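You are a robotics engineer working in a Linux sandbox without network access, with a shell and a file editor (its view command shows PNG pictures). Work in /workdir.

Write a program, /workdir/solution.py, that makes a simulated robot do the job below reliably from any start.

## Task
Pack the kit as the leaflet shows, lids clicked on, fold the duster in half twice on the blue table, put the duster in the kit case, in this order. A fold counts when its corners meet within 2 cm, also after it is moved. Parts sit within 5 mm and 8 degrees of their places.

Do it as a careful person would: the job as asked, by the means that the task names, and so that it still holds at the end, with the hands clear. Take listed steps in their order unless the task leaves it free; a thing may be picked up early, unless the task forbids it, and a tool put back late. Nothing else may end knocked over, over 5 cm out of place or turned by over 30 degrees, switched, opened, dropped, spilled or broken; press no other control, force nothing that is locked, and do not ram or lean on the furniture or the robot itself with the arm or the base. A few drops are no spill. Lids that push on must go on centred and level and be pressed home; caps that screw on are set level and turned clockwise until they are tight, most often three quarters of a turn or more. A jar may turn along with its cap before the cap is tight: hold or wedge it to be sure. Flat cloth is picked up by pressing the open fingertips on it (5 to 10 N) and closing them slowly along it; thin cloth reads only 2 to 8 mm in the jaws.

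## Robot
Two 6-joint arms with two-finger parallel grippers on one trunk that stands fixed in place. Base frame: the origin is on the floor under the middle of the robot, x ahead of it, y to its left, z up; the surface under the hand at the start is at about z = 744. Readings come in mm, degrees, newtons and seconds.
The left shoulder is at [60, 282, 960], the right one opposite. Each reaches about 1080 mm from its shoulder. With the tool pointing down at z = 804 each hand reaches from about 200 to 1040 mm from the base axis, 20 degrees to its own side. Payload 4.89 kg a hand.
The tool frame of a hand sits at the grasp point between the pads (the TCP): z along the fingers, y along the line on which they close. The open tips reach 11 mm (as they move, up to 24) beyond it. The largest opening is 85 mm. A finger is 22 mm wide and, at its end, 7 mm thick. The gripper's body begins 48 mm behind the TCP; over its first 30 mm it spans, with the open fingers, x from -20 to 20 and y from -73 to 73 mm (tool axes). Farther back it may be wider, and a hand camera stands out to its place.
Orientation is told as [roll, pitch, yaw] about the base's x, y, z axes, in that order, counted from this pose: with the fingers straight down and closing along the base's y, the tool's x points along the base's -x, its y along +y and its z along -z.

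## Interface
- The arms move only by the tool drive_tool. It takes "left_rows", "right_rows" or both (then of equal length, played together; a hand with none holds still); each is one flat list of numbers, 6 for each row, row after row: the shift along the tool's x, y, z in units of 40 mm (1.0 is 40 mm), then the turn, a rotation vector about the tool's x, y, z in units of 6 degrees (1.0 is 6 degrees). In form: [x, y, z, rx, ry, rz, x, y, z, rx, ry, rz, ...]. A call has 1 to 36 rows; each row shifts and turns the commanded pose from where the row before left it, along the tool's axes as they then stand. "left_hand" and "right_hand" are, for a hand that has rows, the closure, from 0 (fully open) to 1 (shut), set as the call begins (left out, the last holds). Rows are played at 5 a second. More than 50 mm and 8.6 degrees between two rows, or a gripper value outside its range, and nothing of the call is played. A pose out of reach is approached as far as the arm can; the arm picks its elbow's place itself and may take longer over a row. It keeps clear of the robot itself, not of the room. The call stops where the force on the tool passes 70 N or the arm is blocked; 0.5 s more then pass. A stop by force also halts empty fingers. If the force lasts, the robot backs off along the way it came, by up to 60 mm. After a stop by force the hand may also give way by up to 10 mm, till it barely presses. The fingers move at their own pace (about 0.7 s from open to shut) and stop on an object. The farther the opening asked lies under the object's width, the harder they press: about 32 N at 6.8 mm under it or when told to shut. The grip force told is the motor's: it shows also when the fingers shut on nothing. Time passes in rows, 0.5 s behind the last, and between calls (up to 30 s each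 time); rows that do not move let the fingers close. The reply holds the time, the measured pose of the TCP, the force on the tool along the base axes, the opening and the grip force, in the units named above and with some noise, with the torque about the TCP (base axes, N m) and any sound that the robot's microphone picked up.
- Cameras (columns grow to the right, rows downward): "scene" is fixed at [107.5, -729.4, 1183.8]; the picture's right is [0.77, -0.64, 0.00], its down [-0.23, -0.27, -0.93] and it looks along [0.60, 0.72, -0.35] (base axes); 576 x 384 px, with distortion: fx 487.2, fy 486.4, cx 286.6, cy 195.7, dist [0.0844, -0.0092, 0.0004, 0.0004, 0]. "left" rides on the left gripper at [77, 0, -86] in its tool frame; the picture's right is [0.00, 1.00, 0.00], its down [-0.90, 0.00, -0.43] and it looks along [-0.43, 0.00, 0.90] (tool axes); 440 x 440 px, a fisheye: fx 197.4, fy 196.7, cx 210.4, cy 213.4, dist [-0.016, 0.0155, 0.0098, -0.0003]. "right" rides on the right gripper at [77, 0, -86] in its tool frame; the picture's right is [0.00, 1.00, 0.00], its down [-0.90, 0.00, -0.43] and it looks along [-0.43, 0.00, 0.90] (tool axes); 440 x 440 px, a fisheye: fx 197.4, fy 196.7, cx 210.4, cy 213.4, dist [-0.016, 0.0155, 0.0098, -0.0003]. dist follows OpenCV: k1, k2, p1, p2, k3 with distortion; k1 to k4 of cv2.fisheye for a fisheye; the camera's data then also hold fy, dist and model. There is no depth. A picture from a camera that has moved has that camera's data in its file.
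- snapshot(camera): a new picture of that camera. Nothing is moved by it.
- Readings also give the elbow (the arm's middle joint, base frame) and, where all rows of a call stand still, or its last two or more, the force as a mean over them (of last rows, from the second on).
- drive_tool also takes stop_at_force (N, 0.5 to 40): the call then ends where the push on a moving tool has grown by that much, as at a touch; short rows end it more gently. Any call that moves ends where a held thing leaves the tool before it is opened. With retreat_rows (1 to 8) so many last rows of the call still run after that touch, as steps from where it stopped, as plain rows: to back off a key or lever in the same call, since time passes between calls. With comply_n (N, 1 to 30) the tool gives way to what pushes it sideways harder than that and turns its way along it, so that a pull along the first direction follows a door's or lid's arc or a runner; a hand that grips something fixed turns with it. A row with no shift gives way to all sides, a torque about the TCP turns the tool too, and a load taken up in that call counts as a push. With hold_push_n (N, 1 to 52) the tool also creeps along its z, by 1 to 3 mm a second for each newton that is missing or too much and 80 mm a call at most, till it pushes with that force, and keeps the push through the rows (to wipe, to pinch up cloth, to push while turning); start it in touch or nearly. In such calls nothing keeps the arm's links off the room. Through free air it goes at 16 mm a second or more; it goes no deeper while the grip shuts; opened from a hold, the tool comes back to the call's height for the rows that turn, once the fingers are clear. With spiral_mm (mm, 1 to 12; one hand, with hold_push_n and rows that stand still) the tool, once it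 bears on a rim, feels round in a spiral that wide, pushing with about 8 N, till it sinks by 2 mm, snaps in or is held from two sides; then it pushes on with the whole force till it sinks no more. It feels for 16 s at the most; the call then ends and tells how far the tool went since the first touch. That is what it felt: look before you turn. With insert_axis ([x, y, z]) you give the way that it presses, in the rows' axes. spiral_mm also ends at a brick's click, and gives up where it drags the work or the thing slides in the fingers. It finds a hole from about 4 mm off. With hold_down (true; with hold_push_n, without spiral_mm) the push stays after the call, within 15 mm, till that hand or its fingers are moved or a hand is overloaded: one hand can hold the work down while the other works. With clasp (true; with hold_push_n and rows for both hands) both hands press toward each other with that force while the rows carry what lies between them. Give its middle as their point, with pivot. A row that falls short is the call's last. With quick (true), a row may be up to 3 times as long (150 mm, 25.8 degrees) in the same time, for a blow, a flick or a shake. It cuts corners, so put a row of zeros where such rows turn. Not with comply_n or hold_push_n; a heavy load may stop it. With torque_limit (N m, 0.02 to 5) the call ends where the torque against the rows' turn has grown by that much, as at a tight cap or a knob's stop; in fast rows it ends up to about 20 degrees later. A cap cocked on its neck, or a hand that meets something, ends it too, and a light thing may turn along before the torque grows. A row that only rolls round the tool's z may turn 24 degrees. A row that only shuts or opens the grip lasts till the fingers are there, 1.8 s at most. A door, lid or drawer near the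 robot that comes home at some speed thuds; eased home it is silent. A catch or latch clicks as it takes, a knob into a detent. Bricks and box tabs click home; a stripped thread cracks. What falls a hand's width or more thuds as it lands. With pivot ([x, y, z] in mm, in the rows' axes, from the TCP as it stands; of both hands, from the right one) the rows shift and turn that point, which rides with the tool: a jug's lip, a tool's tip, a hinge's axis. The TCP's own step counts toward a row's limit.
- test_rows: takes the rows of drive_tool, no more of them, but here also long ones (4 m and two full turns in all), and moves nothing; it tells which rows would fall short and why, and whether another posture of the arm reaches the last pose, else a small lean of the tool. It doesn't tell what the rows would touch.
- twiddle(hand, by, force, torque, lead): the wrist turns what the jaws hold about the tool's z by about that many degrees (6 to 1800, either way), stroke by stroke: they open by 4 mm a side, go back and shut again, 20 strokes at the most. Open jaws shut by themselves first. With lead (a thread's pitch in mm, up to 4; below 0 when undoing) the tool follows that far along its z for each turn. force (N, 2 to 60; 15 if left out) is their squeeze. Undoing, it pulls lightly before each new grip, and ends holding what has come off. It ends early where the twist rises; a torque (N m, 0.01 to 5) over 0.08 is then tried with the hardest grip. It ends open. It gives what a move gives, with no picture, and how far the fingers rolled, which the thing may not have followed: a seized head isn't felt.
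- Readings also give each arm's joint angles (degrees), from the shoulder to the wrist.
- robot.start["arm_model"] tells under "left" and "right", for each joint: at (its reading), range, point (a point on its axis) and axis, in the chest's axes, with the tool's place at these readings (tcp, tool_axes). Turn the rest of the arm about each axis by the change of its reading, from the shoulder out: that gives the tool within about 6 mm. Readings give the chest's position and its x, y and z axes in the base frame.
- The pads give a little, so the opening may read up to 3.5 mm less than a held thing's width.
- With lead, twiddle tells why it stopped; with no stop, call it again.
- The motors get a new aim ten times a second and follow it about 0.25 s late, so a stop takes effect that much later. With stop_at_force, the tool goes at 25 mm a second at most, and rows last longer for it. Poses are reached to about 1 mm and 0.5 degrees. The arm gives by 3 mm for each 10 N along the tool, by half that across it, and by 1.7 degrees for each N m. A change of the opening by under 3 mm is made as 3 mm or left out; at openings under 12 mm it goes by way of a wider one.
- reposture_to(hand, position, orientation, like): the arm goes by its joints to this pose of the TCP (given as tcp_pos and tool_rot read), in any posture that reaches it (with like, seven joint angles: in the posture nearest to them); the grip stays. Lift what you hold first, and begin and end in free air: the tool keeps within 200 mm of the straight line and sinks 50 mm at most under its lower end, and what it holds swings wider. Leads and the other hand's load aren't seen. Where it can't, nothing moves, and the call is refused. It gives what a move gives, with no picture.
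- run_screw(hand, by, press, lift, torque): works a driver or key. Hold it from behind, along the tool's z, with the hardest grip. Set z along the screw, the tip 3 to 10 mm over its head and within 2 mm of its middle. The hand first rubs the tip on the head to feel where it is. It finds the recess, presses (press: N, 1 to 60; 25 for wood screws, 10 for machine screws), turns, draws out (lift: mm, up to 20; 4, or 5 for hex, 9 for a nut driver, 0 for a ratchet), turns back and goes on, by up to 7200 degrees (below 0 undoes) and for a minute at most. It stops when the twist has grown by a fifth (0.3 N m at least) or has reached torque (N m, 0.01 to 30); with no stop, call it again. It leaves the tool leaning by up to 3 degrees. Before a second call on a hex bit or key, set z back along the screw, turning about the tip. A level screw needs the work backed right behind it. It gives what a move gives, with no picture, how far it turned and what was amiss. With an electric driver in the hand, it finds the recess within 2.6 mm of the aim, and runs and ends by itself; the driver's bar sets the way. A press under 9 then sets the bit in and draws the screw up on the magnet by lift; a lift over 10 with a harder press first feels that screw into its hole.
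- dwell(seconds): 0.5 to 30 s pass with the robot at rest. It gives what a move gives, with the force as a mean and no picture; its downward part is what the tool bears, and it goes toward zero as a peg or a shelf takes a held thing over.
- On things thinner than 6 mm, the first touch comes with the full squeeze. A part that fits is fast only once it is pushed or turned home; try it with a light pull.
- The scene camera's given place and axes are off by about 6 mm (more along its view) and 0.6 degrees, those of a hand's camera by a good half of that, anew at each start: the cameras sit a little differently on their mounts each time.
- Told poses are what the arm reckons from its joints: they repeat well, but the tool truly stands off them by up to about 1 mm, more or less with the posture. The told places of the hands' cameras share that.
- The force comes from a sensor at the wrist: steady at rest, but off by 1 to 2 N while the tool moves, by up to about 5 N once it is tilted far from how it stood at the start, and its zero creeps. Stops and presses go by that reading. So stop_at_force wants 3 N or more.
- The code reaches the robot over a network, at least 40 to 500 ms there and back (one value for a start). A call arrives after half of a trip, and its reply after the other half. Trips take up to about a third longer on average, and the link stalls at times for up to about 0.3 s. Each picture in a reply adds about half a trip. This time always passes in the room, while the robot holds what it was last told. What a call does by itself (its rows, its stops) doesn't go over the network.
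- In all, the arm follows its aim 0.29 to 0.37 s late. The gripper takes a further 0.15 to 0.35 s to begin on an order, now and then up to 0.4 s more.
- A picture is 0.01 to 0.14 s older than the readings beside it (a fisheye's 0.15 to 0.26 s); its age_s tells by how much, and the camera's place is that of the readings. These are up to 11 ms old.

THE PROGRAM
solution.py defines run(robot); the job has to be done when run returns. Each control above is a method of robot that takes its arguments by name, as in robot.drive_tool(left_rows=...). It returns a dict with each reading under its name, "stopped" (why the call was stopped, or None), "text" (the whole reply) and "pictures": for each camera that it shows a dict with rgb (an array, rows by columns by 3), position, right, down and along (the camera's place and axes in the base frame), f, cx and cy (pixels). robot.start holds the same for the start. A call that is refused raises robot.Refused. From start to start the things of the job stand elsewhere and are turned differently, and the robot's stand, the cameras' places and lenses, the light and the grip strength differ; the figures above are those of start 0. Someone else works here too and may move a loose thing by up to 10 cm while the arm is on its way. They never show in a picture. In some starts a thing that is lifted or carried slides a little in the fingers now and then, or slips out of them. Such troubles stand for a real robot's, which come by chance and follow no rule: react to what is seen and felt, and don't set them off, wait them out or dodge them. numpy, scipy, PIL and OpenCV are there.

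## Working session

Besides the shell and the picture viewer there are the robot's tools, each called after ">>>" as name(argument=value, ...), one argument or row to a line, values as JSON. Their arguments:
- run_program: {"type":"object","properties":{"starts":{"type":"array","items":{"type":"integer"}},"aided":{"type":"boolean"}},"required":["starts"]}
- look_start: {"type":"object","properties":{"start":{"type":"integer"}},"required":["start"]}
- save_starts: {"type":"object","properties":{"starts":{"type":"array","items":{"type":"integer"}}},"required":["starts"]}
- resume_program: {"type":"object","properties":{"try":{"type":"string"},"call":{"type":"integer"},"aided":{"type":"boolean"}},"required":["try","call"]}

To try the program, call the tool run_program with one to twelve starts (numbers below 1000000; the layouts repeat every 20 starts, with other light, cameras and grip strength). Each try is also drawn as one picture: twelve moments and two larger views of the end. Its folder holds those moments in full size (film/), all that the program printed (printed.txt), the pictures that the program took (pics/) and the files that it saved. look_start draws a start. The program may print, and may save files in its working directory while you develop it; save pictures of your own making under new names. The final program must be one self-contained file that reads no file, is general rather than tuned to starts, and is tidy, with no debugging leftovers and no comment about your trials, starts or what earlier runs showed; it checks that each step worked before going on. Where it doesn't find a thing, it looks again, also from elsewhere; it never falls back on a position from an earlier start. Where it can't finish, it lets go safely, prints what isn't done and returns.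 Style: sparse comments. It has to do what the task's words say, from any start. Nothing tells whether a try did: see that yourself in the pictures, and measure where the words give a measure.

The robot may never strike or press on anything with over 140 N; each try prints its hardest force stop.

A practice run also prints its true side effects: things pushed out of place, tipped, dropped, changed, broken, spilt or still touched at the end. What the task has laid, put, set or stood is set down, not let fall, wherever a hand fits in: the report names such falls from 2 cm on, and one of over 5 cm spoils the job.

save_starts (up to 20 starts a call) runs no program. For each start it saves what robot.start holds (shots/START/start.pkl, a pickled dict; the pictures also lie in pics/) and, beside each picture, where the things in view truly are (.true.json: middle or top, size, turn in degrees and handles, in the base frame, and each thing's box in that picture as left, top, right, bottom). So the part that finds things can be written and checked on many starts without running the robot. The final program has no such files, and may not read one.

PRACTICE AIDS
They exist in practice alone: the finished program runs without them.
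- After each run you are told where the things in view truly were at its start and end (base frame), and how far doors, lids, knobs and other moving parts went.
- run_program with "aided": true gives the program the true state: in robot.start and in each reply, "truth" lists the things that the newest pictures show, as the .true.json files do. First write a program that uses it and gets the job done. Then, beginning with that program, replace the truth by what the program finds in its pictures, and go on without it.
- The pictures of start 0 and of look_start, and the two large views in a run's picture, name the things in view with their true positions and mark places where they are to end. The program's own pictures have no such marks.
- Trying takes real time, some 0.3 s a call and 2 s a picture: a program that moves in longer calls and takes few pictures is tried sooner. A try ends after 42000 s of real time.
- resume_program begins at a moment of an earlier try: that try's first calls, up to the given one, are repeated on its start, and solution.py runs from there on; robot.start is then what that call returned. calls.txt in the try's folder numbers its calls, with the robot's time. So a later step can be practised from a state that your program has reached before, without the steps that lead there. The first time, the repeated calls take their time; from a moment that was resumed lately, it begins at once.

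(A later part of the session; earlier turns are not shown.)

```bash
cd /workdir; cat dev/src/1_base.py dev/src/3_motion.py
```

```text
"""Packs the cleaning kit, folds the duster twice and lays it in the case. Units: mm, degrees, N."""
import contextlib
import itertools
from collections import namedtuple

import cv2
import numpy as np
from scipy import ndimage
from scipy.optimize import linear_sum_assignment
from scipy.spatial.distance import cdist
from scipy.spatial.transform import Rotation

HANDS = ("left", "right")
SIDE = {"left": 1, "right": -1}
OTHER = {"left": "right", "right": "left"}
UP = np.array([0.0, 0.0, 1.0])
TIP = 24.6  # shut fingertips beyond the TCP
FULL_STRETCH = 811


class Trouble(Exception):
    """A step did not work."""


class Slip(Trouble):
    """What a hand held has left it."""


FAULTS = (Trouble, ValueError, np.linalg.LinAlgError)  # the last two: a fit or a search had nothing to work on


def vec(*parts):
    return np.concatenate([np.ravel(p) for p in parts]).astype(float)


def norm(v):
    return np.linalg.norm(v, axis=-1)


def unit(v):
    return v / (norm(v)[..., None] + 1e-12)


def toward(angle):
    a = np.radians(angle)
    return np.stack([np.cos(a), np.sin(a)], -1)


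def bearing(v):
    return np.degrees(np.arctan2(v[..., 1], v[..., 0]))


def left_of(v):
    return np.stack([-v[..., 1], v[..., 0]], -1)


def wrap(angle, around=0.0, period=360.0):
    return (angle - around + period / 2) % period - period / 2 + around


def at_height(xy, z):
    return np.concatenate([xy, np.broadcast_to(z, np.shape(xy)[:-1])[..., None]], -1)


def ramp(v, zero, one):
    return np.clip((v - zero) / (one - zero), 0, 1)


def spin(*rotvec):
    return Rotation.from_rotvec(vec(*rotvec), degrees=True).as_matrix()


def grid(low, high, step):
    axes = [np.arange(a, b + step / 2, step, dtype=float) for a, b in zip(low, high)]
    return np.stack(np.meshgrid(*axes, indexing="ij"), -1)


def largest(mask):
    labels, count = ndimage.label(mask)
    return labels == 1 + np.bincount(labels.ravel())[1:].argmax() if count else mask


class Shape:
    """A convex solid: a point or rectangle (half sizes), widened by a profile of (radius, height)."""

    def __init__(self, profile, half=(0, 0), kind="part"):
        around = toward(np.arange(3.75, 360, 7.5))
        self.points = np.vstack([at_height(np.sign(around) * half + around * r, z) for r, z in profile])
        self.half, self.height = self.points.max(0)[:2], self.points[:, 2].max()
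        self.round, self.kind = not any(half), kind

    def cloud(self, size, yaw=0, tilt=0):
        """Its points when it rests with its middle over the origin, tipped about its y by tilt."""
        points = (self.points - UP * self.height / 2) @ (spin(0, 0, yaw) @ spin(0, tilt, 0)).T * size
        return points - UP * points[:, 2].min()


# The kit at unit size; its true size is measured on the case.
DECK, WELL_FLOOR, TRAY_FLOOR, ROW = 22.3, 9.8, 4.0, 91.8
TRAY, TRAY_HALF = vec(0, -43), vec(120, 90)
CASE = Shape([(7, 0), (8.6, DECK)], (116, 128.5), "case")
JAR = Shape([(20.5, 0), (21.7, 1.5), (22.1, 28), (20.5, 36.7)])
LID = Shape([(23.5, 0), (23.5, 9.5), (22.5, 11)])
BRUSH = Shape([(1, 0), (3, 16), (3, 28.5), (1.5, 30.5)], (10.9, 32.2))
BOTTLE = Shape([(15, 0), (16.5, 1.5), (16.5, 58), (8, 75), (3.6, 86.5)])
CAP = Shape([(11.5, 0), (11.4, 20.8)])
JAR_WELL = Shape([(23.1, 0)], kind="hole")
BOTTLE_WELL = Shape([(17.55, 0)], kind="hole")
SLOT = Shape([(2, 0)], (12.8, 34.2), "hole")

# along: place in the row; seat: height of its foot when packed; hold: fingertips above its foot
Part = namedtuple("Part", "name shape colour along seat hold well on")
PARTS = {p.name: p for p in (
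    Part("black jar", JAR, "black", 30.4, WELL_FLOOR, 17, JAR_WELL, None),
    Part("brown jar", JAR, "brown", -36.2, WELL_FLOOR, 17, JAR_WELL, None),
    Part("black lid", LID, "black", 30.4, 39.5, 2.2, None, "black jar"),
    Part("brown lid", LID, "brown", -36.2, 39.5, 2.2, None, "brown jar"),
    Part("brush", BRUSH, "wood", 94.0, WELL_FLOOR, 18, SLOT, None),
    Part("bottle", BOTTLE, "bottle", -96.3, WELL_FLOOR, 30, BOTTLE_WELL, None),
    Part("cap", CAP, "white", -96.3, 80.0, 5, None, "bottle"))}
# A pose is x, y, z of the shut fingertips, the yaw, and the fingers' lean toward x and y.
def frame(pose):
    axes = spin(pose[5], -pose[4], 0) @ spin(0, 0, pose[3]) @ np.diag([-1.0, 1.0, -1.0])
    return pose[:3] - axes[:, 2] * TIP, axes


def pose_of(tip, axes, near_yaw):
    lean = unit(axes[:2, 2]) * np.degrees(np.arccos(min(1, -axes[2, 2])))
    return vec(tip, wrap(bearing(-spin(-lean[1], lean[0], 0) @ axes[:, 0]), near_yaw), lean)


def tip_gain(width):
    """How far the fingertips advance while they close from this width."""
    return TIP - 11 - 57 * (np.sqrt(1 - (width / 114 - 0.1045) ** 2) - 0.768)


def shoulder(hand):
    return vec(60, 420 * SIDE[hand], 960)


def heading(hand, xy):
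    """The direction of the arm's plane with the wrist over this point."""
    way = xy[:2] - shoulder(hand)[:2]
    return bearing(way) + SIDE[hand] * np.degrees(np.arcsin(min(1, 134 / norm(way))))


def distance(hand, xy):
    return norm(xy[..., :2] - shoulder(hand)[:2])


def wrist_joints(hand, tcp, axes):
    """The wrist's two joints and the forearm's end."""
    wrist = tcp - axes[:, 2] * 242
    across = vec(left_of(toward(heading(hand, wrist))), 0)
    inner = wrist - 100 * unit(np.cross(axes[:, 2], across))
    return wrist, inner, inner + SIDE[hand] * 134 * across


def stretch_of(hand, pose):
    """The distance that upper arm and forearm have to span."""
    return norm(wrist_joints(hand, *frame(pose))[2] - shoulder(hand))


def arm_balls(hand, pose):
    """Hand, camera and forearm as balls: x, y, z and radius."""
    tcp, axes = frame(pose)
    joints = wrist_joints(hand, tcp, axes)
    span = joints[2] - shoulder(hand)
    elbow = joints[2] - span / 2 + UP * np.sqrt(max(408 ** 2 - span @ span / 4, 0))
    hand_balls = np.array([(0, 12, 8, 14), (0, -12, 8, 14), (0, 28, -38, 22), (0, -28, -38, 22), (0, 35, -78, 32),
                           (0, -35, -78, 32), (80, 0, -92, 28), (0, 0, -130, 42), (0, 0, -185, 45)])
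    return np.vstack([np.c_[tcp + hand_balls[:, :3] @ axes.T, hand_balls[:, 3]], at_height(np.array(joints), 60),
                      at_height(np.linspace(joints[2], elbow, 7), 50)])


def elbow_room(hand, pose):
    """The room to spare from the trunk, the arm's own base and the other shoulder; below 0 there is too little."""
    centres, radii = np.hsplit(arm_balls(hand, pose), [3])
    gaps = [norm(np.maximum(abs(centres - (60, 0, 700)) - (100, 520, 97), 0)) - 15,
            norm(centres - (150, -315 * SIDE[hand], 960)) - 70, distance(hand, centres[:11]) - 112]
    return min(stretch_of(hand, pose) - 195, *[(gap - radii[:len(gap), 0]).min() for gap in gaps])


def gap_to(points, hand, pose):
    balls = arm_balls(hand, pose)
    return (cdist(balls[:, :3], points).min(1) - balls[:, 3]).min()


def gap_between_arms(poses):
    a, b = (arm_balls(hand, within_reach(hand, pose)) for hand, pose in poses.items())
    return (cdist(a[:, :3], b[:, :3]) - a[:, 3:] - b[:, 3]).min()


def within_reach(hand, pose):
    """The pose, leaning outward as far as the arm needs it to."""
    pose = vec(pose)
    for _ in range(6):
        missing = stretch_of(hand, pose) - FULL_STRETCH
        if missing < 0.1:
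            break
        pose[4:] += toward(heading(hand, pose)) * min(missing / 5, 8)
    return pose


def hand_boxes(width):
    """The gripper and its camera as boxes in the tool's frame."""
    half, end = width / 2, TIP - tip_gain(width)
    return [(vec(-11, half - 1, -15), vec(11, half + 9, end)), (vec(-11, -half - 9, -15), vec(11, 1 - half, end)),
            (vec(-14, half - 2, -30), vec(14, half + 24, end - 12)),
            (vec(-14, -half - 24, -30), vec(14, 2 - half, end - 12)), (vec(-45, -80, -100), vec(25, 80, -24))]


class Rig:
    """The two hands and their cameras."""

    def __init__(self, robot):
        self.robot, self.now = robot, robot.start
        self.cameras = {hand: Camera() for hand in HANDS}
        self.opened = True

    def tool(self, hand):
        turn = Rotation.from_euler("xyz", self.now[hand + "_tool_rot"], degrees=True).as_matrix()
        return vec(self.now[hand + "_tcp_pos"]), turn @ np.diag([-1.0, 1.0, -1.0])

    def pose(self, hand):
        tcp, axes = self.tool(hand)
        return pose_of(tcp + axes[:, 2] * TIP, axes, heading(hand, tcp - axes[:, 2] * 242))

    def width(self, hand):
        return self.now[hand + "_gripper_width"]

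    def force(self, hand):
        return vec(self.now.get(hand + "_mean force", self.now[hand + "_force"]))

    def view(self, hand, picture=None, held=()):
        picture = picture or self.robot.snapshot(camera=hand)["pictures"][hand]
        return View(picture, self.cameras[hand], self.tool(hand), hand_boxes(self.width(hand)) + list(held))

    def play(self, rows, grip=None, **options):
        """Plays the rows; tells whether a touch that was asked for ended them."""
        if grip is not None:
            self.opened = all(grip > max(self.width(hand) - 2, 0) for hand in rows)
            options.update({hand + "_hand": float(np.clip(1 - grip / 85, 0, 1)) for hand in rows})
        for first in range(0, len(next(iter(rows.values()))), 36):
            part = {hand + "_rows": np.ravel(r[first:first + 36]).tolist() for hand, r in rows.items()}
            try:
                self.now = self.robot.drive_tool(**part, **options)
            except self.robot.Refused as refusal:
                raise Trouble(refusal) from refusal
            if self.now["stopped"]:
                if "as was asked" not in self.now["text"] and "spiral_mm" not in options:
                    raise (Slip if "left the tool" in self.now["stopped"] else Trouble)(self.now["stopped"])
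                return True
        return False

    def stay(self, hands, count, **options):
        self.play({hand: np.zeros((count, 6)) for hand in hands}, **options)

    def move(self, ways, step=45, turn=8, rest=0, **options):
        """Moves each hand through its poses, the hands in step with each other."""
        ways = {hand: np.vstack([self.pose(hand), way]) for hand, way in ways.items()}
        legs = np.diff(np.array(list(ways.values())), axis=1)
        counts = np.ceil(np.maximum(norm(legs[..., :3]) / step, norm(legs[..., 3:]) / turn).max(0) + 1e-6)
        for slower in (1, 1.3, 2, 4):
            times = vec(0, *[i + np.arange(1, n + 1) / n for i, n in enumerate(np.ceil(counts * slower))])
            rows = {}
            for hand, way in ways.items():
                poses = np.array([np.interp(times, range(len(way)), column) for column in way.T]).T
                frames = [frame(poses[0])] + [frame(within_reach(hand, p)) for p in poses[1:]]
                frames += frames[-1:] * rest
                rows[hand] = np.array([vec((q - p) @ a / 40, Rotation.from_matrix(a.T @ b).as_rotvec(degrees=True) / 6)
                                       for (p, a), (q, b) in zip(frames, frames[1:])])
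            if all(norm(r[:, :3]).max() < 1.24 and norm(r[:, 3:]).max() < 1.42 for r in rows.values()):
                break
        try:
            touched = self.play(rows, **options)
        except Slip:
            if not self.opened:
                raise
            return self.move({hand: way[-1] for hand, way in ways.items()}, step, turn, rest, **options)
        if not touched and any(norm(self.pose(hand)[:3] - way[-1, :3]) > 30 for hand, way in ways.items()):
            raise Trouble("a hand did not get where it was sent")
        return touched

    def travel(self, ways, **options):
        """Moves the empty hands together or, if the arms are in each other's way, in turn."""
        for hands in (HANDS, ["right"], ["left"]):
            try:
                self.move({hand: ways[hand] for hand in hands}, **options)
                if hands == HANDS:
                    return
            except Trouble:
                continue
        self.move(ways, **options)

    def shift(self, hands, by, **options):
        return self.move({hand: self.pose(hand) + vec(by, 0, 0, 0) for hand in hands}, **options)

    def rise(self, hands, z, **options):
        """Straight up to at least this height."""
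        poses = {hand: self.pose(hand) for hand in hands}
        self.move({hand: vec(p[:2], max(p[2], z), p[3:]) for hand, p in poses.items()}, **options)
```

```bash
cd /workdir; cat dev/src/5_pack.py dev/src/9_run.py
```

```text
class Packer:
    """Puts the parts in their places in the case. Heights of feet are counted from the table."""

    def __init__(self, room):
        self.room, self.rig, self.size = room, room.rig, room.size
        self.holder, self.pitch, self.by_ends = None, 0, False

    def girth(self, part):
        return 2 * part.shape.half[int(self.by_ends)] * self.size

    def holds(self, hand, part):
        return hand == self.holder and -7.5 < self.rig.width(hand) - self.girth(part) < 7

    def grasp_pose(self, part, xy, foot, yaw):
        z = self.room.z + foot + part.hold * self.size - tip_gain(self.girth(part))
        return vec(xy[:2], z, yaw, self.pitch * toward(yaw))

    def cramp(self, hand, xy, yaw):
        """The room that the arm lacks at this grasp, and the pitch of the fingers that makes it least."""
        lacks = {pitch: max(-elbow_room(hand, vec(xy, self.room.z + 25, yaw, pitch * toward(yaw))), 0)
                 for pitch in (0, -12, 12, -20, 20, -28, 28)}
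        return min(lacks.values()), min(lacks, key=lacks.get)

    def freest_yaw(self, hand, part, spot):
        """The yaw at which the open hand has most room around the part."""
        ahead, half = heading(hand, spot.xy), min(self.girth(part) + 20, 85) / 2
        yaws = wrap(spot.yaw + vec(0, 180) + (0 if part.shape.round else 90), ahead)
        if part.shape.round and spot.tilt != 90:
            yaws = ahead + np.arange(-150, 151, 10)
        points = self.room.obstacles(part) - vec(spot.xy, spot.floor + part.hold * self.size)
        boxes = [((-11, -half - 9, 0), (11, half + 9, 99)), ((-20, -half - 30, 28), (20, half + 30, 199)),
                 ((-45, -73, 70), (45, 73, 199)), ((-105, -25, 88), (0, 25, 199))]

        def room_at(yaw):
            local = points @ spin(0, 0, yaw)
            gap = min(np.maximum(low - local, local - high).max(1).min() for low, high in boxes)
            return min(gap, 25) - abs(yaw - ahead) / 30 - 99 * (abs(yaw - ahead) > 160) - self.cramp(hand, spot.xy, yaw)[0]

        return max(yaws, key=room_at)

    def carry(self, hand, part, goal, clearance=20):
        """Takes the held part to the goal by the lowest way."""
        room, start, points = self.room, self.rig.pose(hand), self.room.obstacles(part)
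        radius, hold = norm(part.shape.points[:, :2]).max() * self.size, part.hold * self.size
        ground = self.grasp_pose(part, goal, 0, 0)[2]
        sag = np.clip(part.shape.height * self.size - hold - clearance, 2, 25)  # it may slide in the fingers
        t = np.linspace(0, 1, 3 + int(max(norm(goal[:2] - start[:2]) / 20, abs(goal[3] - start[3]) / 7)))[:, None]
        ways = []
        for bend in np.arange(-180, 181, 45):
            way = start + (goal - start) * t
            way[:, :2] += left_of(unit(goal[:2] - start[:2])) * bend * 4 * t * (1 - t)
            headroom = np.interp(cdist(way[:, :2], points[:, :2]), vec(radius + 22, radius + 34, 90, 112, 125),
                                 vec(-sag, hold + 30, hold + 70, hold + 88, 250))
            foot = np.maximum(points[:, 2] - headroom, 0).max(1) + clearance
            way[:, 2] = ground + foot
            astray = (np.maximum(90 - room.table_coordinates(way)[:, 0], 0) + np.maximum(distance(hand, way) - 890, 0)
                      + np.maximum(330 - distance(hand, way), 0))
            ways.append((norm(np.diff(way[:, :2], axis=0)) @ (foot + astray)[1:], way))
        way = min(ways, key=lambda w: w[0])[1]
        way[-1, 2] = max(way[-1, 2], goal[2])
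        self.rig.move({hand: way}, step=28, rest=1)
        if not self.holds(hand, part):
            raise Trouble(f"the {part.name} slipped from the fingers")

    def sight(self, view, part, spot, within):
        """Checks in a new picture that the part is still there, and tells exactly where."""
        z, places, options = self.room.z, spot.xy + grid((-within, -within), (within, within), 2).reshape(-1, 2), []
        for tilt in (0,) if part.shape in (LID, BRUSH) else (0, 90):
            match, score = best_match([view], part, places, z, self.size, tilt, spot.floor)
            place, share = fit_solid(view, part.shape, vec(match.xy, z + spot.floor), match.yaw, self.size, tilt)
            options.append((match, place, score, share))
            if share > 0.85:
                break
        match, place, score, share = max(options, key=lambda o: o[2] + o[3] - o[0].tilt / 450)
        dbg_pick(self.room, view, part, place, score, share, within)  #D
        if score < 0.4:
            raise Trouble(f"the {part.name} is not where it was")
        return match._replace(xy=place[:2], yaw=place[2]) if share > 0.4 else match

    def which_way_up(self, view, part, spot, last_yaw):
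        """Reads from bristles, a neck or a hollow what a part's outline does not tell."""
        def sample(image, local, height):
            return pixels(image, view.project(at_height(local, height) @ spin(0, 0, spot.yaw).T * self.size
                                              + vec(spot.xy, self.room.z + spot.floor)))

        half, height = part.shape.half, part.shape.height
        if part.shape is BRUSH:
            light = sample(view.light, grid((-0.55, -0.8), (0.55, 0.8), 0.022)[[0, -1]] * half, height)
            bristles = np.median(abs(light - ndimage.gaussian_filter1d(light, 6)), 1) > 0.028
            return spot._replace(yaw=spot.yaw + 180 * bristles[1], tilt=90 * bristles.sum())
        if part.shape is JAR and spot.tilt:
            flanks = grid((0.34 * height, half[1] - 5), (0.43 * height, half[1] + 3), 0.5)
            neck = sum(end * sample(view.blue, flanks * (end, side), half[0]).sum() for end in (-1, 1) for side in (-1, 1))
            return spot._replace(yaw=spot.yaw + 180 * (neck < 0))
        if part.shape is CAP and spot.tilt:
            return spot._replace(yaw=wrap(spot.yaw, last_yaw, 180))
        if part.on:
            light = sample(view.light, np.multiply.outer(vec(45, 75, 79, 83, 87) / 100, half * toward(np.arange(0, 360, 10))),
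                           height)
            dip = np.quantile(light[0] - light[1:].min(0), 0.2)
            return spot._replace(tilt=180 * (dip > 0.1 if part.shape is LID else dip < -0.25))
        return spot

    def come_over(self, hand, part):
        """Takes the open hand over the part; tells how it lies and the yaw at which to grasp it."""
        rig, room = self.rig, self.room
        spot, here, self.by_ends = room.spots[part.name], rig.pose(hand), False
        yaw = self.freest_yaw(hand, part, spot)
        self.pitch = self.cramp(hand, spot.xy, yaw)[1]
        over = vec(spot.xy + 60 * toward(yaw), room.z + 125 * self.size, yaw, self.pitch * toward(yaw))
        rig.move({hand: [vec(here[:2], max(here[2], over[2]), here[3:]), over]}, grip=self.girth(part) + 20, rest=1)
        view = rig.view(hand)
        spot = room.spots[part.name] = self.which_way_up(view, part, self.sight(view, part, spot, 20), spot.yaw)
        spot = room.spots[part.name] = tumble(part, spot)  #D
        if part.shape.round and spot.tilt != 90:
            return spot, yaw
        return spot, wrap(spot.yaw + (0 if part.shape.round else 90), yaw, 180)

    def pick(self, hand, part):
        """Grasps the part from above; one that has fallen over is first taken to a roomy place and stood up."""
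        rig, room = self.rig, self.room
        room.park(OTHER[hand])
        for turn in range(7):
            spot, yaw = self.come_over(hand, part)
            if spot.tilt and turn:
                self.turn_over(hand, part, spot, yaw if spot.tilt == 180 and part.shape.round else spot.yaw + 180)
                continue
            held = part._replace(hold=min(part.hold, 0.55 * part.shape.half[0])) if spot.tilt else part
            grasp = self.grasp_pose(held, spot.xy, spot.floor, yaw)
            top = room.z + spot.floor + part.shape.cloud(self.size, 0, spot.tilt)[:, 2].max()
            rig.move({hand: [vec(grasp[:2], z, grasp[3:]) for z in (rig.pose(hand)[2], top + 10)]}, step=35, rest=1)
            if norm(self.sight(rig.view(hand), part, spot, 14).xy - spot.xy) > 10 + spot.floor:
                raise Trouble(f"the {part.name} has been moved")
            self.seize(hand, part, grasp)
            if not spot.tilt:
                return
            self.set_down(hand, held, 28, self.sideways(hand, part, 13)[:2])
        raise Trouble(f"the {part.name} could not be stood up")

    def seize(self, hand, part, grasp, short=3):
        if self.rig.move({hand: grasp}, step=5, stop_at_force=6) and self.rig.pose(hand)[2] > grasp[2] + short:
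            raise Trouble(f"the fingers met something at the {part.name}")
        self.rig.stay([hand], 1, grip=self.girth(part) - 10)
        self.holder = hand
        if not self.holds(hand, part):
            raise Trouble(f"the fingers missed the {part.name}")

    def lower(self, hand, goal):
        """Goes down till the touch; tells how far above the goal it came."""
        self.rig.move({hand: goal - vec(0, 0, 8, 0, 0, 0)}, step=3, stop_at_force=4)
        return self.rig.pose(hand)[2] - goal[2]

    def let_go(self, hand, part):
        self.rig.stay([hand], 1, grip=self.girth(part) + 9)
        self.holder = None
        self.rig.shift([hand], UP * ((part.shape.height - part.hold) * self.size + 18), step=20)

    def free_places(self, hand, part, spare=0):
        """Bare table that both this hand and the packing hand reach, the best places first."""
        room = self.room
        cells = room.cells[::4, ::4].reshape(-1, 2)
        free = np.minimum(ndimage.distance_transform_edt(np.pad(room.bare, 1))[1:-1:4, 1:-1:4].ravel() * 3,
                          cdist(cells, self.room.obstacles(part)[:, :2]).min(1))
        far = np.maximum(np.maximum(distance(hand, cells), distance(room.packer, cells)), 1230 - cells[:, 0])
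        merit = np.minimum(free - spare, 85) - np.maximum(far + spare, 850) - norm(cells - self.rig.pose(hand)[:2]) / 50
        return cells[np.argsort(-merit)]

    def set_down(self, hand, part, clearance=20, xy=None):
        spot, before = self.room.spots[part.name], self.rig.pose(hand)[3]
        xy = self.free_places(hand, part)[0] if xy is None else xy
        yaw = (heading(hand, xy) + heading(self.room.packer, xy)) / 2
        self.carry(hand, part, self.grasp_pose(part, xy, 0, yaw), clearance)
        self.lower(hand, self.grasp_pose(part, xy, 0, yaw))
        self.let_go(hand, part)
        self.room.spots[part.name] = Spot(xy, yaw + (spot.yaw - before if spot.tilt else 90), spot.tilt, 0.0)

    def leaning(self, part, xy, height, yaw, lean):
        """The pose that has the fingertips at this place when they hold the part."""
        down, ahead = tip_gain(self.girth(part)) * toward(lean)
        return vec(xy + ahead * toward(yaw), self.room.z + height - down, yaw, lean * toward(yaw))

    def sideways(self, hand, part, height):
        """A pose with room for the arm in which the fingers lie nearly level; more so for a lid, which has to tip over."""
        things, lean = self.room.obstacles(part) + UP * self.room.z, -73 if part.shape is LID else -60
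        poses = [self.leaning(part, xy, height, heading(hand, xy) + 90 * SIDE[hand], lean)
                 for xy in self.free_places(hand, part, 60)[:600:8]]
        return max(poses, key=lambda pose: min(gap_to(things, hand, pose), elbow_room(hand, pose), 20))

    def turn_over(self, hand, part, spot, yaw):
        """Sets a fallen part down on the side that faces this way."""
        rig, ahead, further = self.rig, heading(hand, spot.xy), 13 * (part.shape is LID)
        length, _, height = np.ptp(part.shape.cloud(self.size, 0, spot.tilt), axis=0)
        yaw, hold = np.clip(wrap(yaw, ahead), ahead - 168, ahead + 168), max(0.4 * length, 13)
        self.by_ends, up = True, vec(UP, 0, 0, 0)
        grasp = self.leaning(part, spot.xy + toward(yaw) * (length / 2 - hold), spot.floor + max(0.35 * height, 9), yaw,
                             30 + further)
        rig.move({hand: [grasp + 120 * up, grasp + 60 * up]}, grip=self.girth(part) + 20, rest=1)
        self.seize(hand, part, grasp, short=12)
        goal = self.sideways(hand, part, hold)
        lift = up * (30 if norm(goal[:2] - grasp[:2]) < 100 else 130)
        rig.move({hand: [grasp + lift, goal + lift, goal + 20 * up]}, step=25)
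        self.lower(hand, goal - 10 * up)
        rig.stay([hand], 1, grip=self.girth(part) + 20)
        self.holder = None
        rig.shift([hand], -70 * rig.tool(hand)[1][:, 2] + 15 * UP, step=15)
        rig.move({hand: [rig.pose(hand) + 120 * up, vec(goal[:2], self.room.z + 200, goal[3], 0, 0)]})
        xy = goal[:2] + (8 + further + 0.9 * tip_gain(self.girth(part))) * toward(goal[3])
        self.room.spots[part.name] = Spot(xy, goal[3] + 180, 0 if further else spot.tilt - 90, 0.0)

    def put(self, hand, part):
        rig, room = self.rig, self.room
        xy, seat = room.in_case(part.along, ROW), part.seat * self.size
        yaw = wrap(room.case[2] + (0 if part.shape.round else 90), heading(hand, xy), 180)
        self.carry(hand, part, self.grasp_pose(part, xy, seat + 34, yaw))
        half, foot = part.shape.half[::-1] * self.size + 2, TIP - tip_gain(self.girth(part)) + part.hold * self.size
        view = rig.view(hand, held=[(vec(-half, foot - part.shape.height * self.size - 2), vec(half, foot + 2))])
        if not room.track_case([view]):
            raise Trouble("the case is not where it was")
        goal = self.grasp_pose(part, room.in_case(part.along, ROW), seat, wrap(room.case[2], yaw, 90))
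        dbg_put(room, hand, part, goal, foot)  #D
        rig.move({hand: vec(goal[:2], min(rig.pose(hand)[2], goal[2] + 24 + part.shape.height / 3), goal[3:])}, step=15, rest=1)
        high = self.lower(hand, goal)
        dbg("high", part.name, high)  #D
        for radius in (3, 6):
            if 3.5 < high < 15 * self.size:
                rig.stay([hand], 3, hold_push_n=10, spiral_mm=radius)
                high, before = rig.pose(hand)[2] - goal[2], high
                dbg("spiral", part.name, rig.pose(hand)[:3] - goal[:3])  #D
                if high < before - 3:
                    break
        if not -6 < high < 10:
            raise Trouble(f"the {part.name} does not go in")
        self.let_go(hand, part)

    def press(self, hand, part):
        """Feels with shut fingertips that the part is down, and clicks a lid on."""
        rig, pose = self.rig, self.rig.pose(hand)
        top = vec(pose[:2], self.room.z + (part.seat + part.shape.height) * self.size, pose[3], 0, 0)
        rig.stay([hand], 1, grip=0)
        high = self.lower(hand, top)
        dbg("top", part.name, high)  #D
        if high < -2.8:
            raise Trouble(f"the {part.name} is not in its place")
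        home = high < 3 and not part.on
        if part.on and high < 4:
            for force in (35, 52):
                rig.stay([hand], 8, hold_push_n=force)
                home = "snap" in rig.now["text"] or "click" in rig.now["text"]
                dbg("pressed", part.name, force, rig.pose(hand)[:3] - top[:3], home)  #D
                if home:
                    break
            home = home or rig.pose(hand)[2] - top[2] < 0.8
        rig.shift([hand], UP * (15 + 0.46 * rig.force(hand)[2]), step=15)
        if not home:
            rig.stay([hand], 1, grip=self.girth(part) + 16)
            self.seize(hand, part, self.grasp_pose(part, top, part.seat * self.size + high, top[3]))
            raise Trouble(f"the {part.name} is not home")

    def recover(self, part):
        """Sets down what a hand still holds and takes the hands up."""
        for hand in HANDS:
            if self.holds(hand, part):
                self.set_down(hand, part, 45)
        self.rig.rise(HANDS, self.room.z + 200)

    def fetch(self, part, attempt):
        """Gets the part into the packing hand; the other hand brings it nearer where that is needed."""
        room, hand = self.room, self.room.packer
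        if attempt:
            self.recover(part)
            room.look_again(attempt, part)
        if part.name not in room.spots:
            raise Trouble(f"the {part.name} was not found")
        own, other = (distance(h, room.spots[part.name].xy) for h in (hand, OTHER[hand]))
        self.pick(OTHER[hand] if own > max(890, other) or other < 300 else hand, part)
        if self.holder != hand or self.pitch:
            self.set_down(self.holder, part)
            self.pick(hand, part)

    def pack(self, part):
        """A part that is lost right over its place may have dropped in, which is felt for before it is looked for."""
        rig, room, hand, dropped_in = self.rig, self.room, self.room.packer, False
        for attempt in range(12):
            try:
                if dropped_in:
                    above = room.z + (part.seat + part.shape.height) * self.size + 30
                    rig.rise([hand], above, step=15)
                    rig.move({hand: vec(room.in_case(part.along, ROW), above, rig.pose(hand)[3], 0, 0)}, step=15)
                else:
                    self.fetch(part, attempt)
                    self.put(hand, part)
                self.press(hand, part)
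                room.packed.append(part.name)
                return
            except FAULTS as trouble:
                reason = trouble
                dbg("TROUBLE", part.name, trouble)  #D
                at_place = norm(rig.pose(hand)[:2] - room.in_case(part.along, ROW)) < 25
                dropped_in = at_place and not dropped_in and not self.holds(hand, part)
        self.recover(part)
        raise reason
def surveyed(rig):
    for attempt in range(4):
        try:
            if attempt:
                rig.travel({hand: vec(500 + 80 * attempt, 280 * SIDE[hand], 1130, 0, 0, 0) for hand in HANDS}, rest=1)
            room = Room(rig, [rig.view(hand, None if attempt else rig.robot.start["pictures"][hand]) for hand in HANDS])
            room.survey(attempt)
            return room
        except FAULTS as trouble:
            reason = trouble
            dbg("TROUBLE", "survey", trouble)  #D
    raise reason


def give_up(rig):
    """Lowers what a hand still holds till it rests, lets go of it and takes the hands up."""
    for hand in HANDS:
        with contextlib.suppress(Trouble):
            if rig.width(hand) > 0.6 and (rig.width(hand) < 16 or rig.now[hand + "_finger_force"] > 8):
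                rig.shift([hand], -400 * UP, step=5, stop_at_force=4)
                rig.stay([hand], 2, grip=rig.width(hand) + 15)
            rig.shift([hand], 100 * UP, step=20)


def run(robot):
    robot = Spy(robot)  #D
    rig, to_do = Rig(robot), [*PARTS, "duster"]
    try:
        room = surveyed(rig)
        packer = Packer(room)
        for part in PARTS.values():
            packer.pack(part)
            to_do.remove(part.name)
        Folder(room).finish()
        for hand in HANDS:
            room.park(hand)
        print("Done: the kit is packed and the folded duster lies in the case.")
    except FAULTS as trouble:
        give_up(rig)
        print(f"Not done: {', '.join(to_do)} ({trouble}).")
    finally:  #D
        dbg_save()  #D
```

```bash
cd /workdir; ls runs/075_start281 runs/075_start281/film; cat runs/075_start281/printed.txt; tail -40 runs/075_start281/calls.txt | cut -c1-250
```

```text
runs/075_start281:
calls.txt
film
film.png
pics
printed.txt
solution.py

runs/075_start281/film:
00_0s.png
01_20s.png
02_41s.png
03_61s.png
04_80s.png
05_98s.png
06_126s.png
07_151s.png
08_178s.png
09_224s.png
10_254s.png
11_283s.png
Not done: brush, bottle, cap, duster (a hand did not get where it was sent).
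89 175.6 s drive_tool
90 175.7 s snapshot
91 175.8 s snapshot
92 178.1 s drive_tool
93 178.2 s snapshot
94 178.3 s snapshot
95 198.0 s drive_tool
96 202.8 s drive_tool
97 202.9 s snapshot
98 205.1 s drive_tool
99 205.2 s snapshot
100 207.4 s drive_tool
101 209.0 s drive_tool
102 212.3 s drive_tool
103 213.9 s drive_tool
104 218.4 s drive_tool
105 219.8 s drive_tool
106 224.4 s drive_tool
107 225.7 s drive_tool
108 230.3 s drive_tool
109 231.6 s drive_tool
110 236.2 s drive_tool
111 237.4 s drive_tool
112 242.0 s drive_tool
113 243.4 s drive_tool
114 247.9 s drive_tool
115 249.3 s drive_tool
116 253.9 s drive_tool
117 255.3 s drive_tool
118 259.8 s drive_tool
119 261.4 s drive_tool
120 266.0 s drive_tool
121 267.3 s drive_tool
122 271.8 s drive_tool
123 273.2 s drive_tool
124 277.8 s drive_tool
125 278.8 s drive_tool
126 279.7 s drive_tool
127 280.7 s drive_tool
128 282.7 s drive_tool
```

View /workdir/runs/075_start281/film.png

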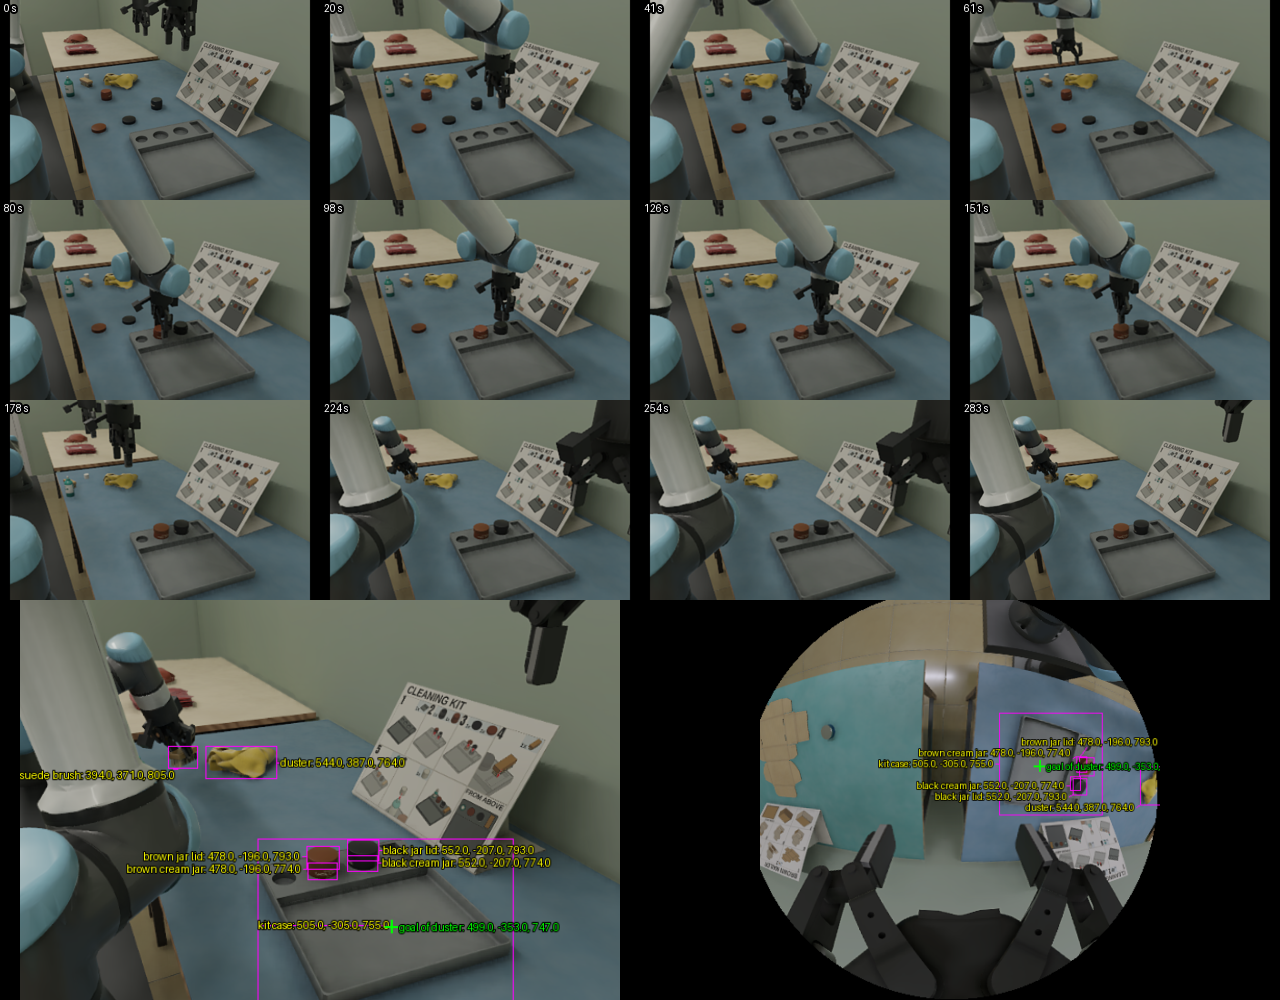

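```bash
cd /workdir; cat dev/src/4_room.py; cat dev/exp.py; cat dev/build.py; ls runs/075_start281/pics; sed -n 60,100p runs/075_start281/calls.txt
```

```text
class Room:
    """Where the table, the case and the loose parts are."""

    def __init__(self, rig, views):
        self.rig, self.z, self.size = rig, 744.0, 1.0
        self.spots, self.packed = {}, []
        for v in views:
            v.camera.learn_tint([v])
        self.find_table(views)

    def on_table(self, depth, sideways):
        return self.front + depth * self.inward + sideways * left_of(self.inward)

    def table_coordinates(self, xy):
        return (xy[..., :2] - self.front) @ np.stack([self.inward, left_of(self.inward)], 1)

    def in_case(self, *local):
        return self.case[:2] + spin(0, 0, self.case[2])[:2, :2] @ vec(*local) * self.size

    def case_coordinates(self, xy):
        return (xy[..., :2] - self.case[:2]) @ spin(0, 0, self.case[2])[:2, :2]

    def gap_to_case(self, xy):
        return norm(np.maximum(abs(self.case_coordinates(xy)) - CASE.half * self.size, 0))

    def obstacles(self, but=None):
        """Points of all that stands on the table, with their heights over it."""
        points = [at_height(self.cells[self.yellow][::3], 50.0), at_height(self.cells[self.gap_to_back < 0][::23], 80.0),
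                  at_height(self.cells[self.gap_to_case(self.cells) == 0][::5], DECK * self.size)]
        for part in PARTS.values():
            spot = self.spots.get(part.name)
            if part.name in self.packed:
                spot = Spot(self.in_case(part.along, ROW), self.case[2], 0, part.seat * self.size)
            if spot and not (but and but.name == part.name):
                points.append(part.shape.cloud(self.size, spot.yaw, spot.tilt)[::4] + vec(spot.xy, spot.floor))
        return np.vstack(points)

    def find_table(self, views):
        points = grid((100, -1100), (1500, 1100), 4)
        blue = mean_seen(mosaic(views, "table", at_height(points, self.z))) > 0.5
        top = largest(ndimage.binary_opening(blue, iterations=3))
        if top.sum() < 5000:
            raise Trouble("the blue table is not in view")
        centre, sides, angle = cv2.minAreaRect(points[top].astype(np.float32))
        self.inward = toward(wrap(angle, 0, 90))
        self.depth, self.length = sorted(sides)
        self.front = centre - self.inward * self.depth / 2

    def fit_front_edge(self, views):
        sideways = np.linspace(-0.45, 0.45, 80)[:, None] * self.length
        along = np.tile(vec(left_of(self.inward), 0), (80, 1))

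        def model(x):
            points = at_height(self.on_table(x[0] - np.radians(x[1]) * sideways, sideways), self.z)
            return [Outline(v, points, along, "case") for v in views]

        x, share = fit(model, (0, 0), (20, 2), (8, 5, 3, 2))
        if share > 0.4:
            self.front, self.inward = self.on_table(x[0], 0), toward(bearing(self.inward) + x[1])

    def park(self, hand):
        home = vec(430, 640 * SIDE[hand], self.z + 310, 0, 0, 0)
        if norm(self.rig.pose(hand) - home) > 10:
            here = self.rig.pose(hand)
            self.rig.move({hand: [vec(here[:2], max(here[2], self.z + 200), here[3:]), home]})

    def overview(self, attempt=0):
        """Pictures of the whole table, from other places at each attempt."""
        views = []
        for depth, sideways in ((190, 500), (360, 330), (190, 160)):
            depth, sideways = depth - 40 * (attempt % 3), sideways + 60 * (attempt % 2)
            self.rig.travel({hand: vec(self.on_table(depth, sideways * SIDE[hand]), self.z + 270, 0, 0, 0)
                             for hand in HANDS}, grip=85, rest=1)
            views += [self.rig.view(hand) for hand in HANDS]
        return views

    def wells(self, view, case, size, z):
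        """The rims of the wells that are still empty."""
        return [trace(view, p.well, vec(case[:2], z) + spin(0, 0, case[2]) @ vec(p.along, ROW, DECK) * size, case[2], size)
                for p in PARTS.values() if p.well and p.name not in self.packed]

    def calibrate(self, views, reaches):
        """Fits the case, the table's height and the cameras' mounts to the wells and the finger pads."""
        cameras = list(self.rig.cameras.values())

        def model(x):
            cameras[0].error, cameras[1].error = x[5:11], x[11:]
            return [o for v in views for o in self.wells(v, x[:3], x[3] / 100, x[4]) + [pad_outline(v)]]

        x, share = fit(model, vec(self.case, self.size * 100, self.z, *[c.error for c in cameras]),
                       (8, 8, 3, 3, 8) + 2 * (2, 2, 2, 0.4, 0.4, 0.4), reaches)
        self.case, self.size, self.z = x[:3], x[3] / 100, x[4]
        dbg("calibrate", x, share)  #D
        return share

    def survey(self, attempt):
        """Finds the case and, with it, how the cameras sit."""
        views = self.overview(attempt)
        for camera in self.rig.cameras.values():
            own = [v for v in views if v.camera is camera]
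            camera.error = np.zeros(6)
            camera.learn_tint(own)
            find_pads(own)
        found = search_case(views, self.on_table(self.depth / 2, 0), self.z + DECK, np.arange(0.9, 1.28, 0.04))
        self.size = found[3]
        self.case = max((vec(found[:2], found[2] + turn) for turn in (0, 90, 180, 270)), key=lambda case: fit(
            lambda x: [o for v in views for o in self.wells(v, x[:3], x[3] / 100, x[4])],
            vec(case, self.size * 100, self.z), (8, 8, 3, 3, 8), (6, 4, 2.5))[1])
        hand = self.packer = min(HANDS, key=lambda h: distance(h, self.case))
        self.calibrate(views, (6, 4, 2.5, 1.5))
        self.park(OTHER[hand])
        row, close = self.in_case(0, ROW - 20), []
        for turn in (-75, 0, 75):
            self.rig.move({hand: vec(row, self.z + 140, bearing(self.inward) + turn, 0, 0)}, rest=1)
            close.append(self.rig.view(hand))
        if self.calibrate(views + close, (5, 3, 2, 1.5, 1.5)) < 0.6 or not self.track_case(close):
            raise Trouble("the wells of the case were not found")
        self.find_table(views)
        self.fit_front_edge(views)
        self.find_parts(views)

    def track_case(self, views, reaches=(6, 4, 2.5, 1.5)):
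        def model(x):
            return [o for v in views for o in self.wells(v, x, self.size, self.z)
                    + [trace(v, CASE, vec(x[:2], self.z), x[2], self.size)]]

        case, share = fit(model, self.case, (4, 4, 2), reaches)
        dbg("track", case - self.case, share)  #D
        if share > 0.45:
            self.case = case
        return share > 0.45

    def look_again(self, attempt, lost=None):
        views = self.overview(attempt)
        found = search_case(views, self.case[:2], self.z + DECK * self.size, [self.size])
        self.case = vec(found[:2], wrap(found[2], self.case[2], 90))
        self.track_case(views)
        places, found = self.find_parts(views)
        if lost:
            self.find_lost(views, lost, places, found)

    def check_case(self):
        """Makes sure that the case still stands where it stood."""
        hand, yaw = self.packer, heading(self.packer, self.case)
        self.rig.move({hand: vec(self.case[:2] + 85 * toward(yaw), self.z + 220, yaw, 0, 0)}, grip=85, rest=1)
        if not self.track_case([self.rig.view(hand)]):
            self.look_again(0)

    def find_lost(self, views, part, places, found):
        """Looks for a part that may have fallen over, or into the case."""
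        local = grid(-CASE.half, CASE.half, 4).reshape(-1, 2)
        inside = self.case[:2] + local @ spin(0, 0, self.case[2])[:2, :2].T * self.size
        taken = np.array([(0, 9999)] + [(PARTS[name].along, ROW) for name in self.packed])
        deck = (local[:, 1] > TRAY[1] + TRAY_HALF[1]) & (cdist(local, taken).min(1) > 28)
        tray = (abs(local - TRAY) < TRAY_HALF - 8).all(1)
        options = [match for tilt in ([0] if part.shape is LID else [0, 90])
                   for where, floor in ((places, 0.0), (inside[tray], TRAY_FLOOR), (inside[deck], DECK - 2))
                   for match in matches(views, part, where, self.z, self.size, tilt, floor * self.size)]
        options = [(spot, score) for spot, score in options if score > 0.36 and not any(
            name != part.name and norm(other.xy - spot.xy) < 30 and rival > score for name, (other, rival) in found.items())]
        dbg_lost(self, part, options)  #D
        if not options:
            raise Trouble(f"the {part.name} was not found")
        self.spots[part.name] = max(options, key=lambda o: o[1] - min(o[0].floor / 20, 0.4))[0]

    def find_parts(self, views):
        """Maps the bare table and the duster, and finds the loose parts."""
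        cells = grid((0, -self.length / 2), (self.depth, self.length / 2), 3)
        self.cells = self.on_table(cells[..., :1], cells[..., 1:])
        points = at_height(self.cells, self.z)
        blue = mosaic(views, "table", points)
        self.bare = np.nan_to_num(blue).max(0) > 0.6
        self.yellow = largest((mean_seen(mosaic(views, "yellow", points)) > 0.4) & ~self.bare)
        outside = self.gap_to_case(self.cells) > 6
        thick = ndimage.distance_transform_edt(~self.bare & ~self.yellow & outside) > 14
        self.gap_to_back = 3 * (ndimage.distance_transform_edt(~thick) - 14)
        inside = (cells[..., 0] > 8) & (abs(cells[..., 1]) < self.length / 2 - 30) & (self.gap_to_back > 12)
        loose = [p for p in PARTS.values() if p.name not in self.packed]
        places = self.cells[(mean_seen(blue, unseen=1) < 0.4) & inside & outside]
        found = search_parts(views, loose, places, self.z, self.size)
        self.spots = {name: spot for name, (spot, _) in found.items()}
        dbg_parts(self, views)  #D
        return places, found
def room_from_pics(folder):
    import glob, json
    files = [f for f in sorted(glob.glob(folder + '/pics/*.png')) if 'scene' not in f]
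    class Fake(Rig):
        def __init__(s): s.cameras = {h: Camera() for h in HANDS}
        def travel(s, *a, **k): pass
        def move(s, *a, **k): pass
        def pose(s, h): return np.zeros(6)
        def view(s, hand, picture=None):
            f = files.pop(0); assert hand in f, f
            j = json.load(open(f[:-4] + '.json')); j['rgb'] = cv2.imread(f)[..., ::-1].copy()
            a = np.arcsin(0.4295); C = np.array([[0, 1, 0], [-np.cos(a), 0, -np.sin(a)], [-np.sin(a), 0, np.cos(a)]])
            R = np.array([j['right'], j['down'], j['along']]).T @ C
            return View(j, s.cameras[hand], (vec(j['position']) - R @ vec(77, 0, -86), R), hand_boxes(85))
    rig = Fake(); room = Room(rig, [rig.view(h) for h in HANDS]); room.survey(0); room.packed = list(PARTS); return room


def run(robot):
    robot = Spy(robot)
    try:
        T = dict(TRUTH); TRUTH.clear(); room = room_from_pics('/workdir/runs/069_start238'); TRUTH.update(T)
        rig = Rig(robot); rig.cameras = room.rig.cameras; room.rig = rig
        f = Folder(room); f.middle = f.place(120); f.length = 297.
        f.put_down()
        sheet = f.look(180); dbg('shape', f.shape(sheet, 1, 19))
        if f.shape(sheet, 1, 19) is not None:
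            try: f.fold_twice(f.shape(sheet, 1, 19))
            except Trouble as t: dbg('TROUBLE', t); f.put_down()
            f.shape(f.look(180), 2, 16.5)
    except Trouble as t:
        dbg('TROUBLE', t)
    finally:
        dbg_save()
"""build.py [final] [out]: joins src/*.py; lines ending in #D and files named *dbg* are dropped in the final build"""
import glob, sys, re
final = 'final' in sys.argv
out = []
for f in sorted(glob.glob('/workdir/dev/src/*.py')):
    if final and 'dbg' in f: continue
    if 'exp' in sys.argv and '9_run' in f: f = '/workdir/dev/exp.py'
    t = ''.join(l for l in open(f) if not (final and l.rstrip().endswith('#D')))
    out.append(t.strip('\n'))
text = '\n\n\n'.join(out) + '\n'
compile(text, 'solution.py', 'exec')
open('/workdir/solution.py', 'w').write(text)
print(len(text.split('\n')), 'lines')
000_left.json
000_left.png
000_right.json
000_right.png
000_scene.json
000_scene.png
002_left.json
002_left.png
003_right.json
003_right.png
006_left.json
006_left.png
007_right.json
007_right.png
009_left.json
009_left.png
010_right.json
010_right.png
014_right.json
014_right.png
017_right.json
017_right.png
019_right.json
019_right.png
022_right.json
022_right.png
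024_right.json
024_right.png
029_right.json
029_right.png
041_right.json
041_right.png
043_right.json
043_right.png
049_right.json
049_right.png
060_right.json
060_right.png
063_right.json
063_right.png
068_right.json
068_right.png
081_right.json
081_right.png
084_right.json
084_right.png
089_right.json
089_right.png
102_left.json
102_left.png
104_left.json
104_left.png
108_left.json
108_left.png
109_right.json
109_right.png
111_left.json
111_left.png
112_right.json
112_right.png
114_left.json
114_left.png
115_right.json
115_right.png
120_left.json
120_left.png
122_left.json
122_left.png
60 124.6 s drive_tool
61 126.4 s drive_tool
62 128.8 s drive_tool
63 129.9 s drive_tool
64 132.8 s drive_tool
65 132.9 s snapshot
66 135.1 s drive_tool
67 135.2 s snapshot
68 137.1 s drive_tool
69 138.4 s drive_tool
70 142.6 s drive_tool
71 142.7 s snapshot
72 143.9 s drive_tool
73 147.0 s drive_tool
74 148.3 s drive_tool
75 149.5 s drive_tool
76 151.5 s drive_tool
77 153.6 s drive_tool
78 155.9 s drive_tool
79 157.1 s drive_tool
80 160.7 s drive_tool
81 165.0 s drive_tool
82 165.1 s snapshot
83 167.4 s drive_tool
84 167.6 s snapshot
85 169.3 s drive_tool
86 173.1 s drive_tool
87 173.2 s snapshot
88 173.3 s snapshot
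89 175.6 s drive_tool
90 175.7 s snapshot
91 175.8 s snapshot
92 178.1 s drive_tool
93 178.2 s snapshot
94 178.3 s snapshot
95 198.0 s drive_tool
96 202.8 s drive_tool
97 202.9 s snapshot
98 205.1 s drive_tool
99 205.2 s snapshot
100 207.4 s drive_tool
```

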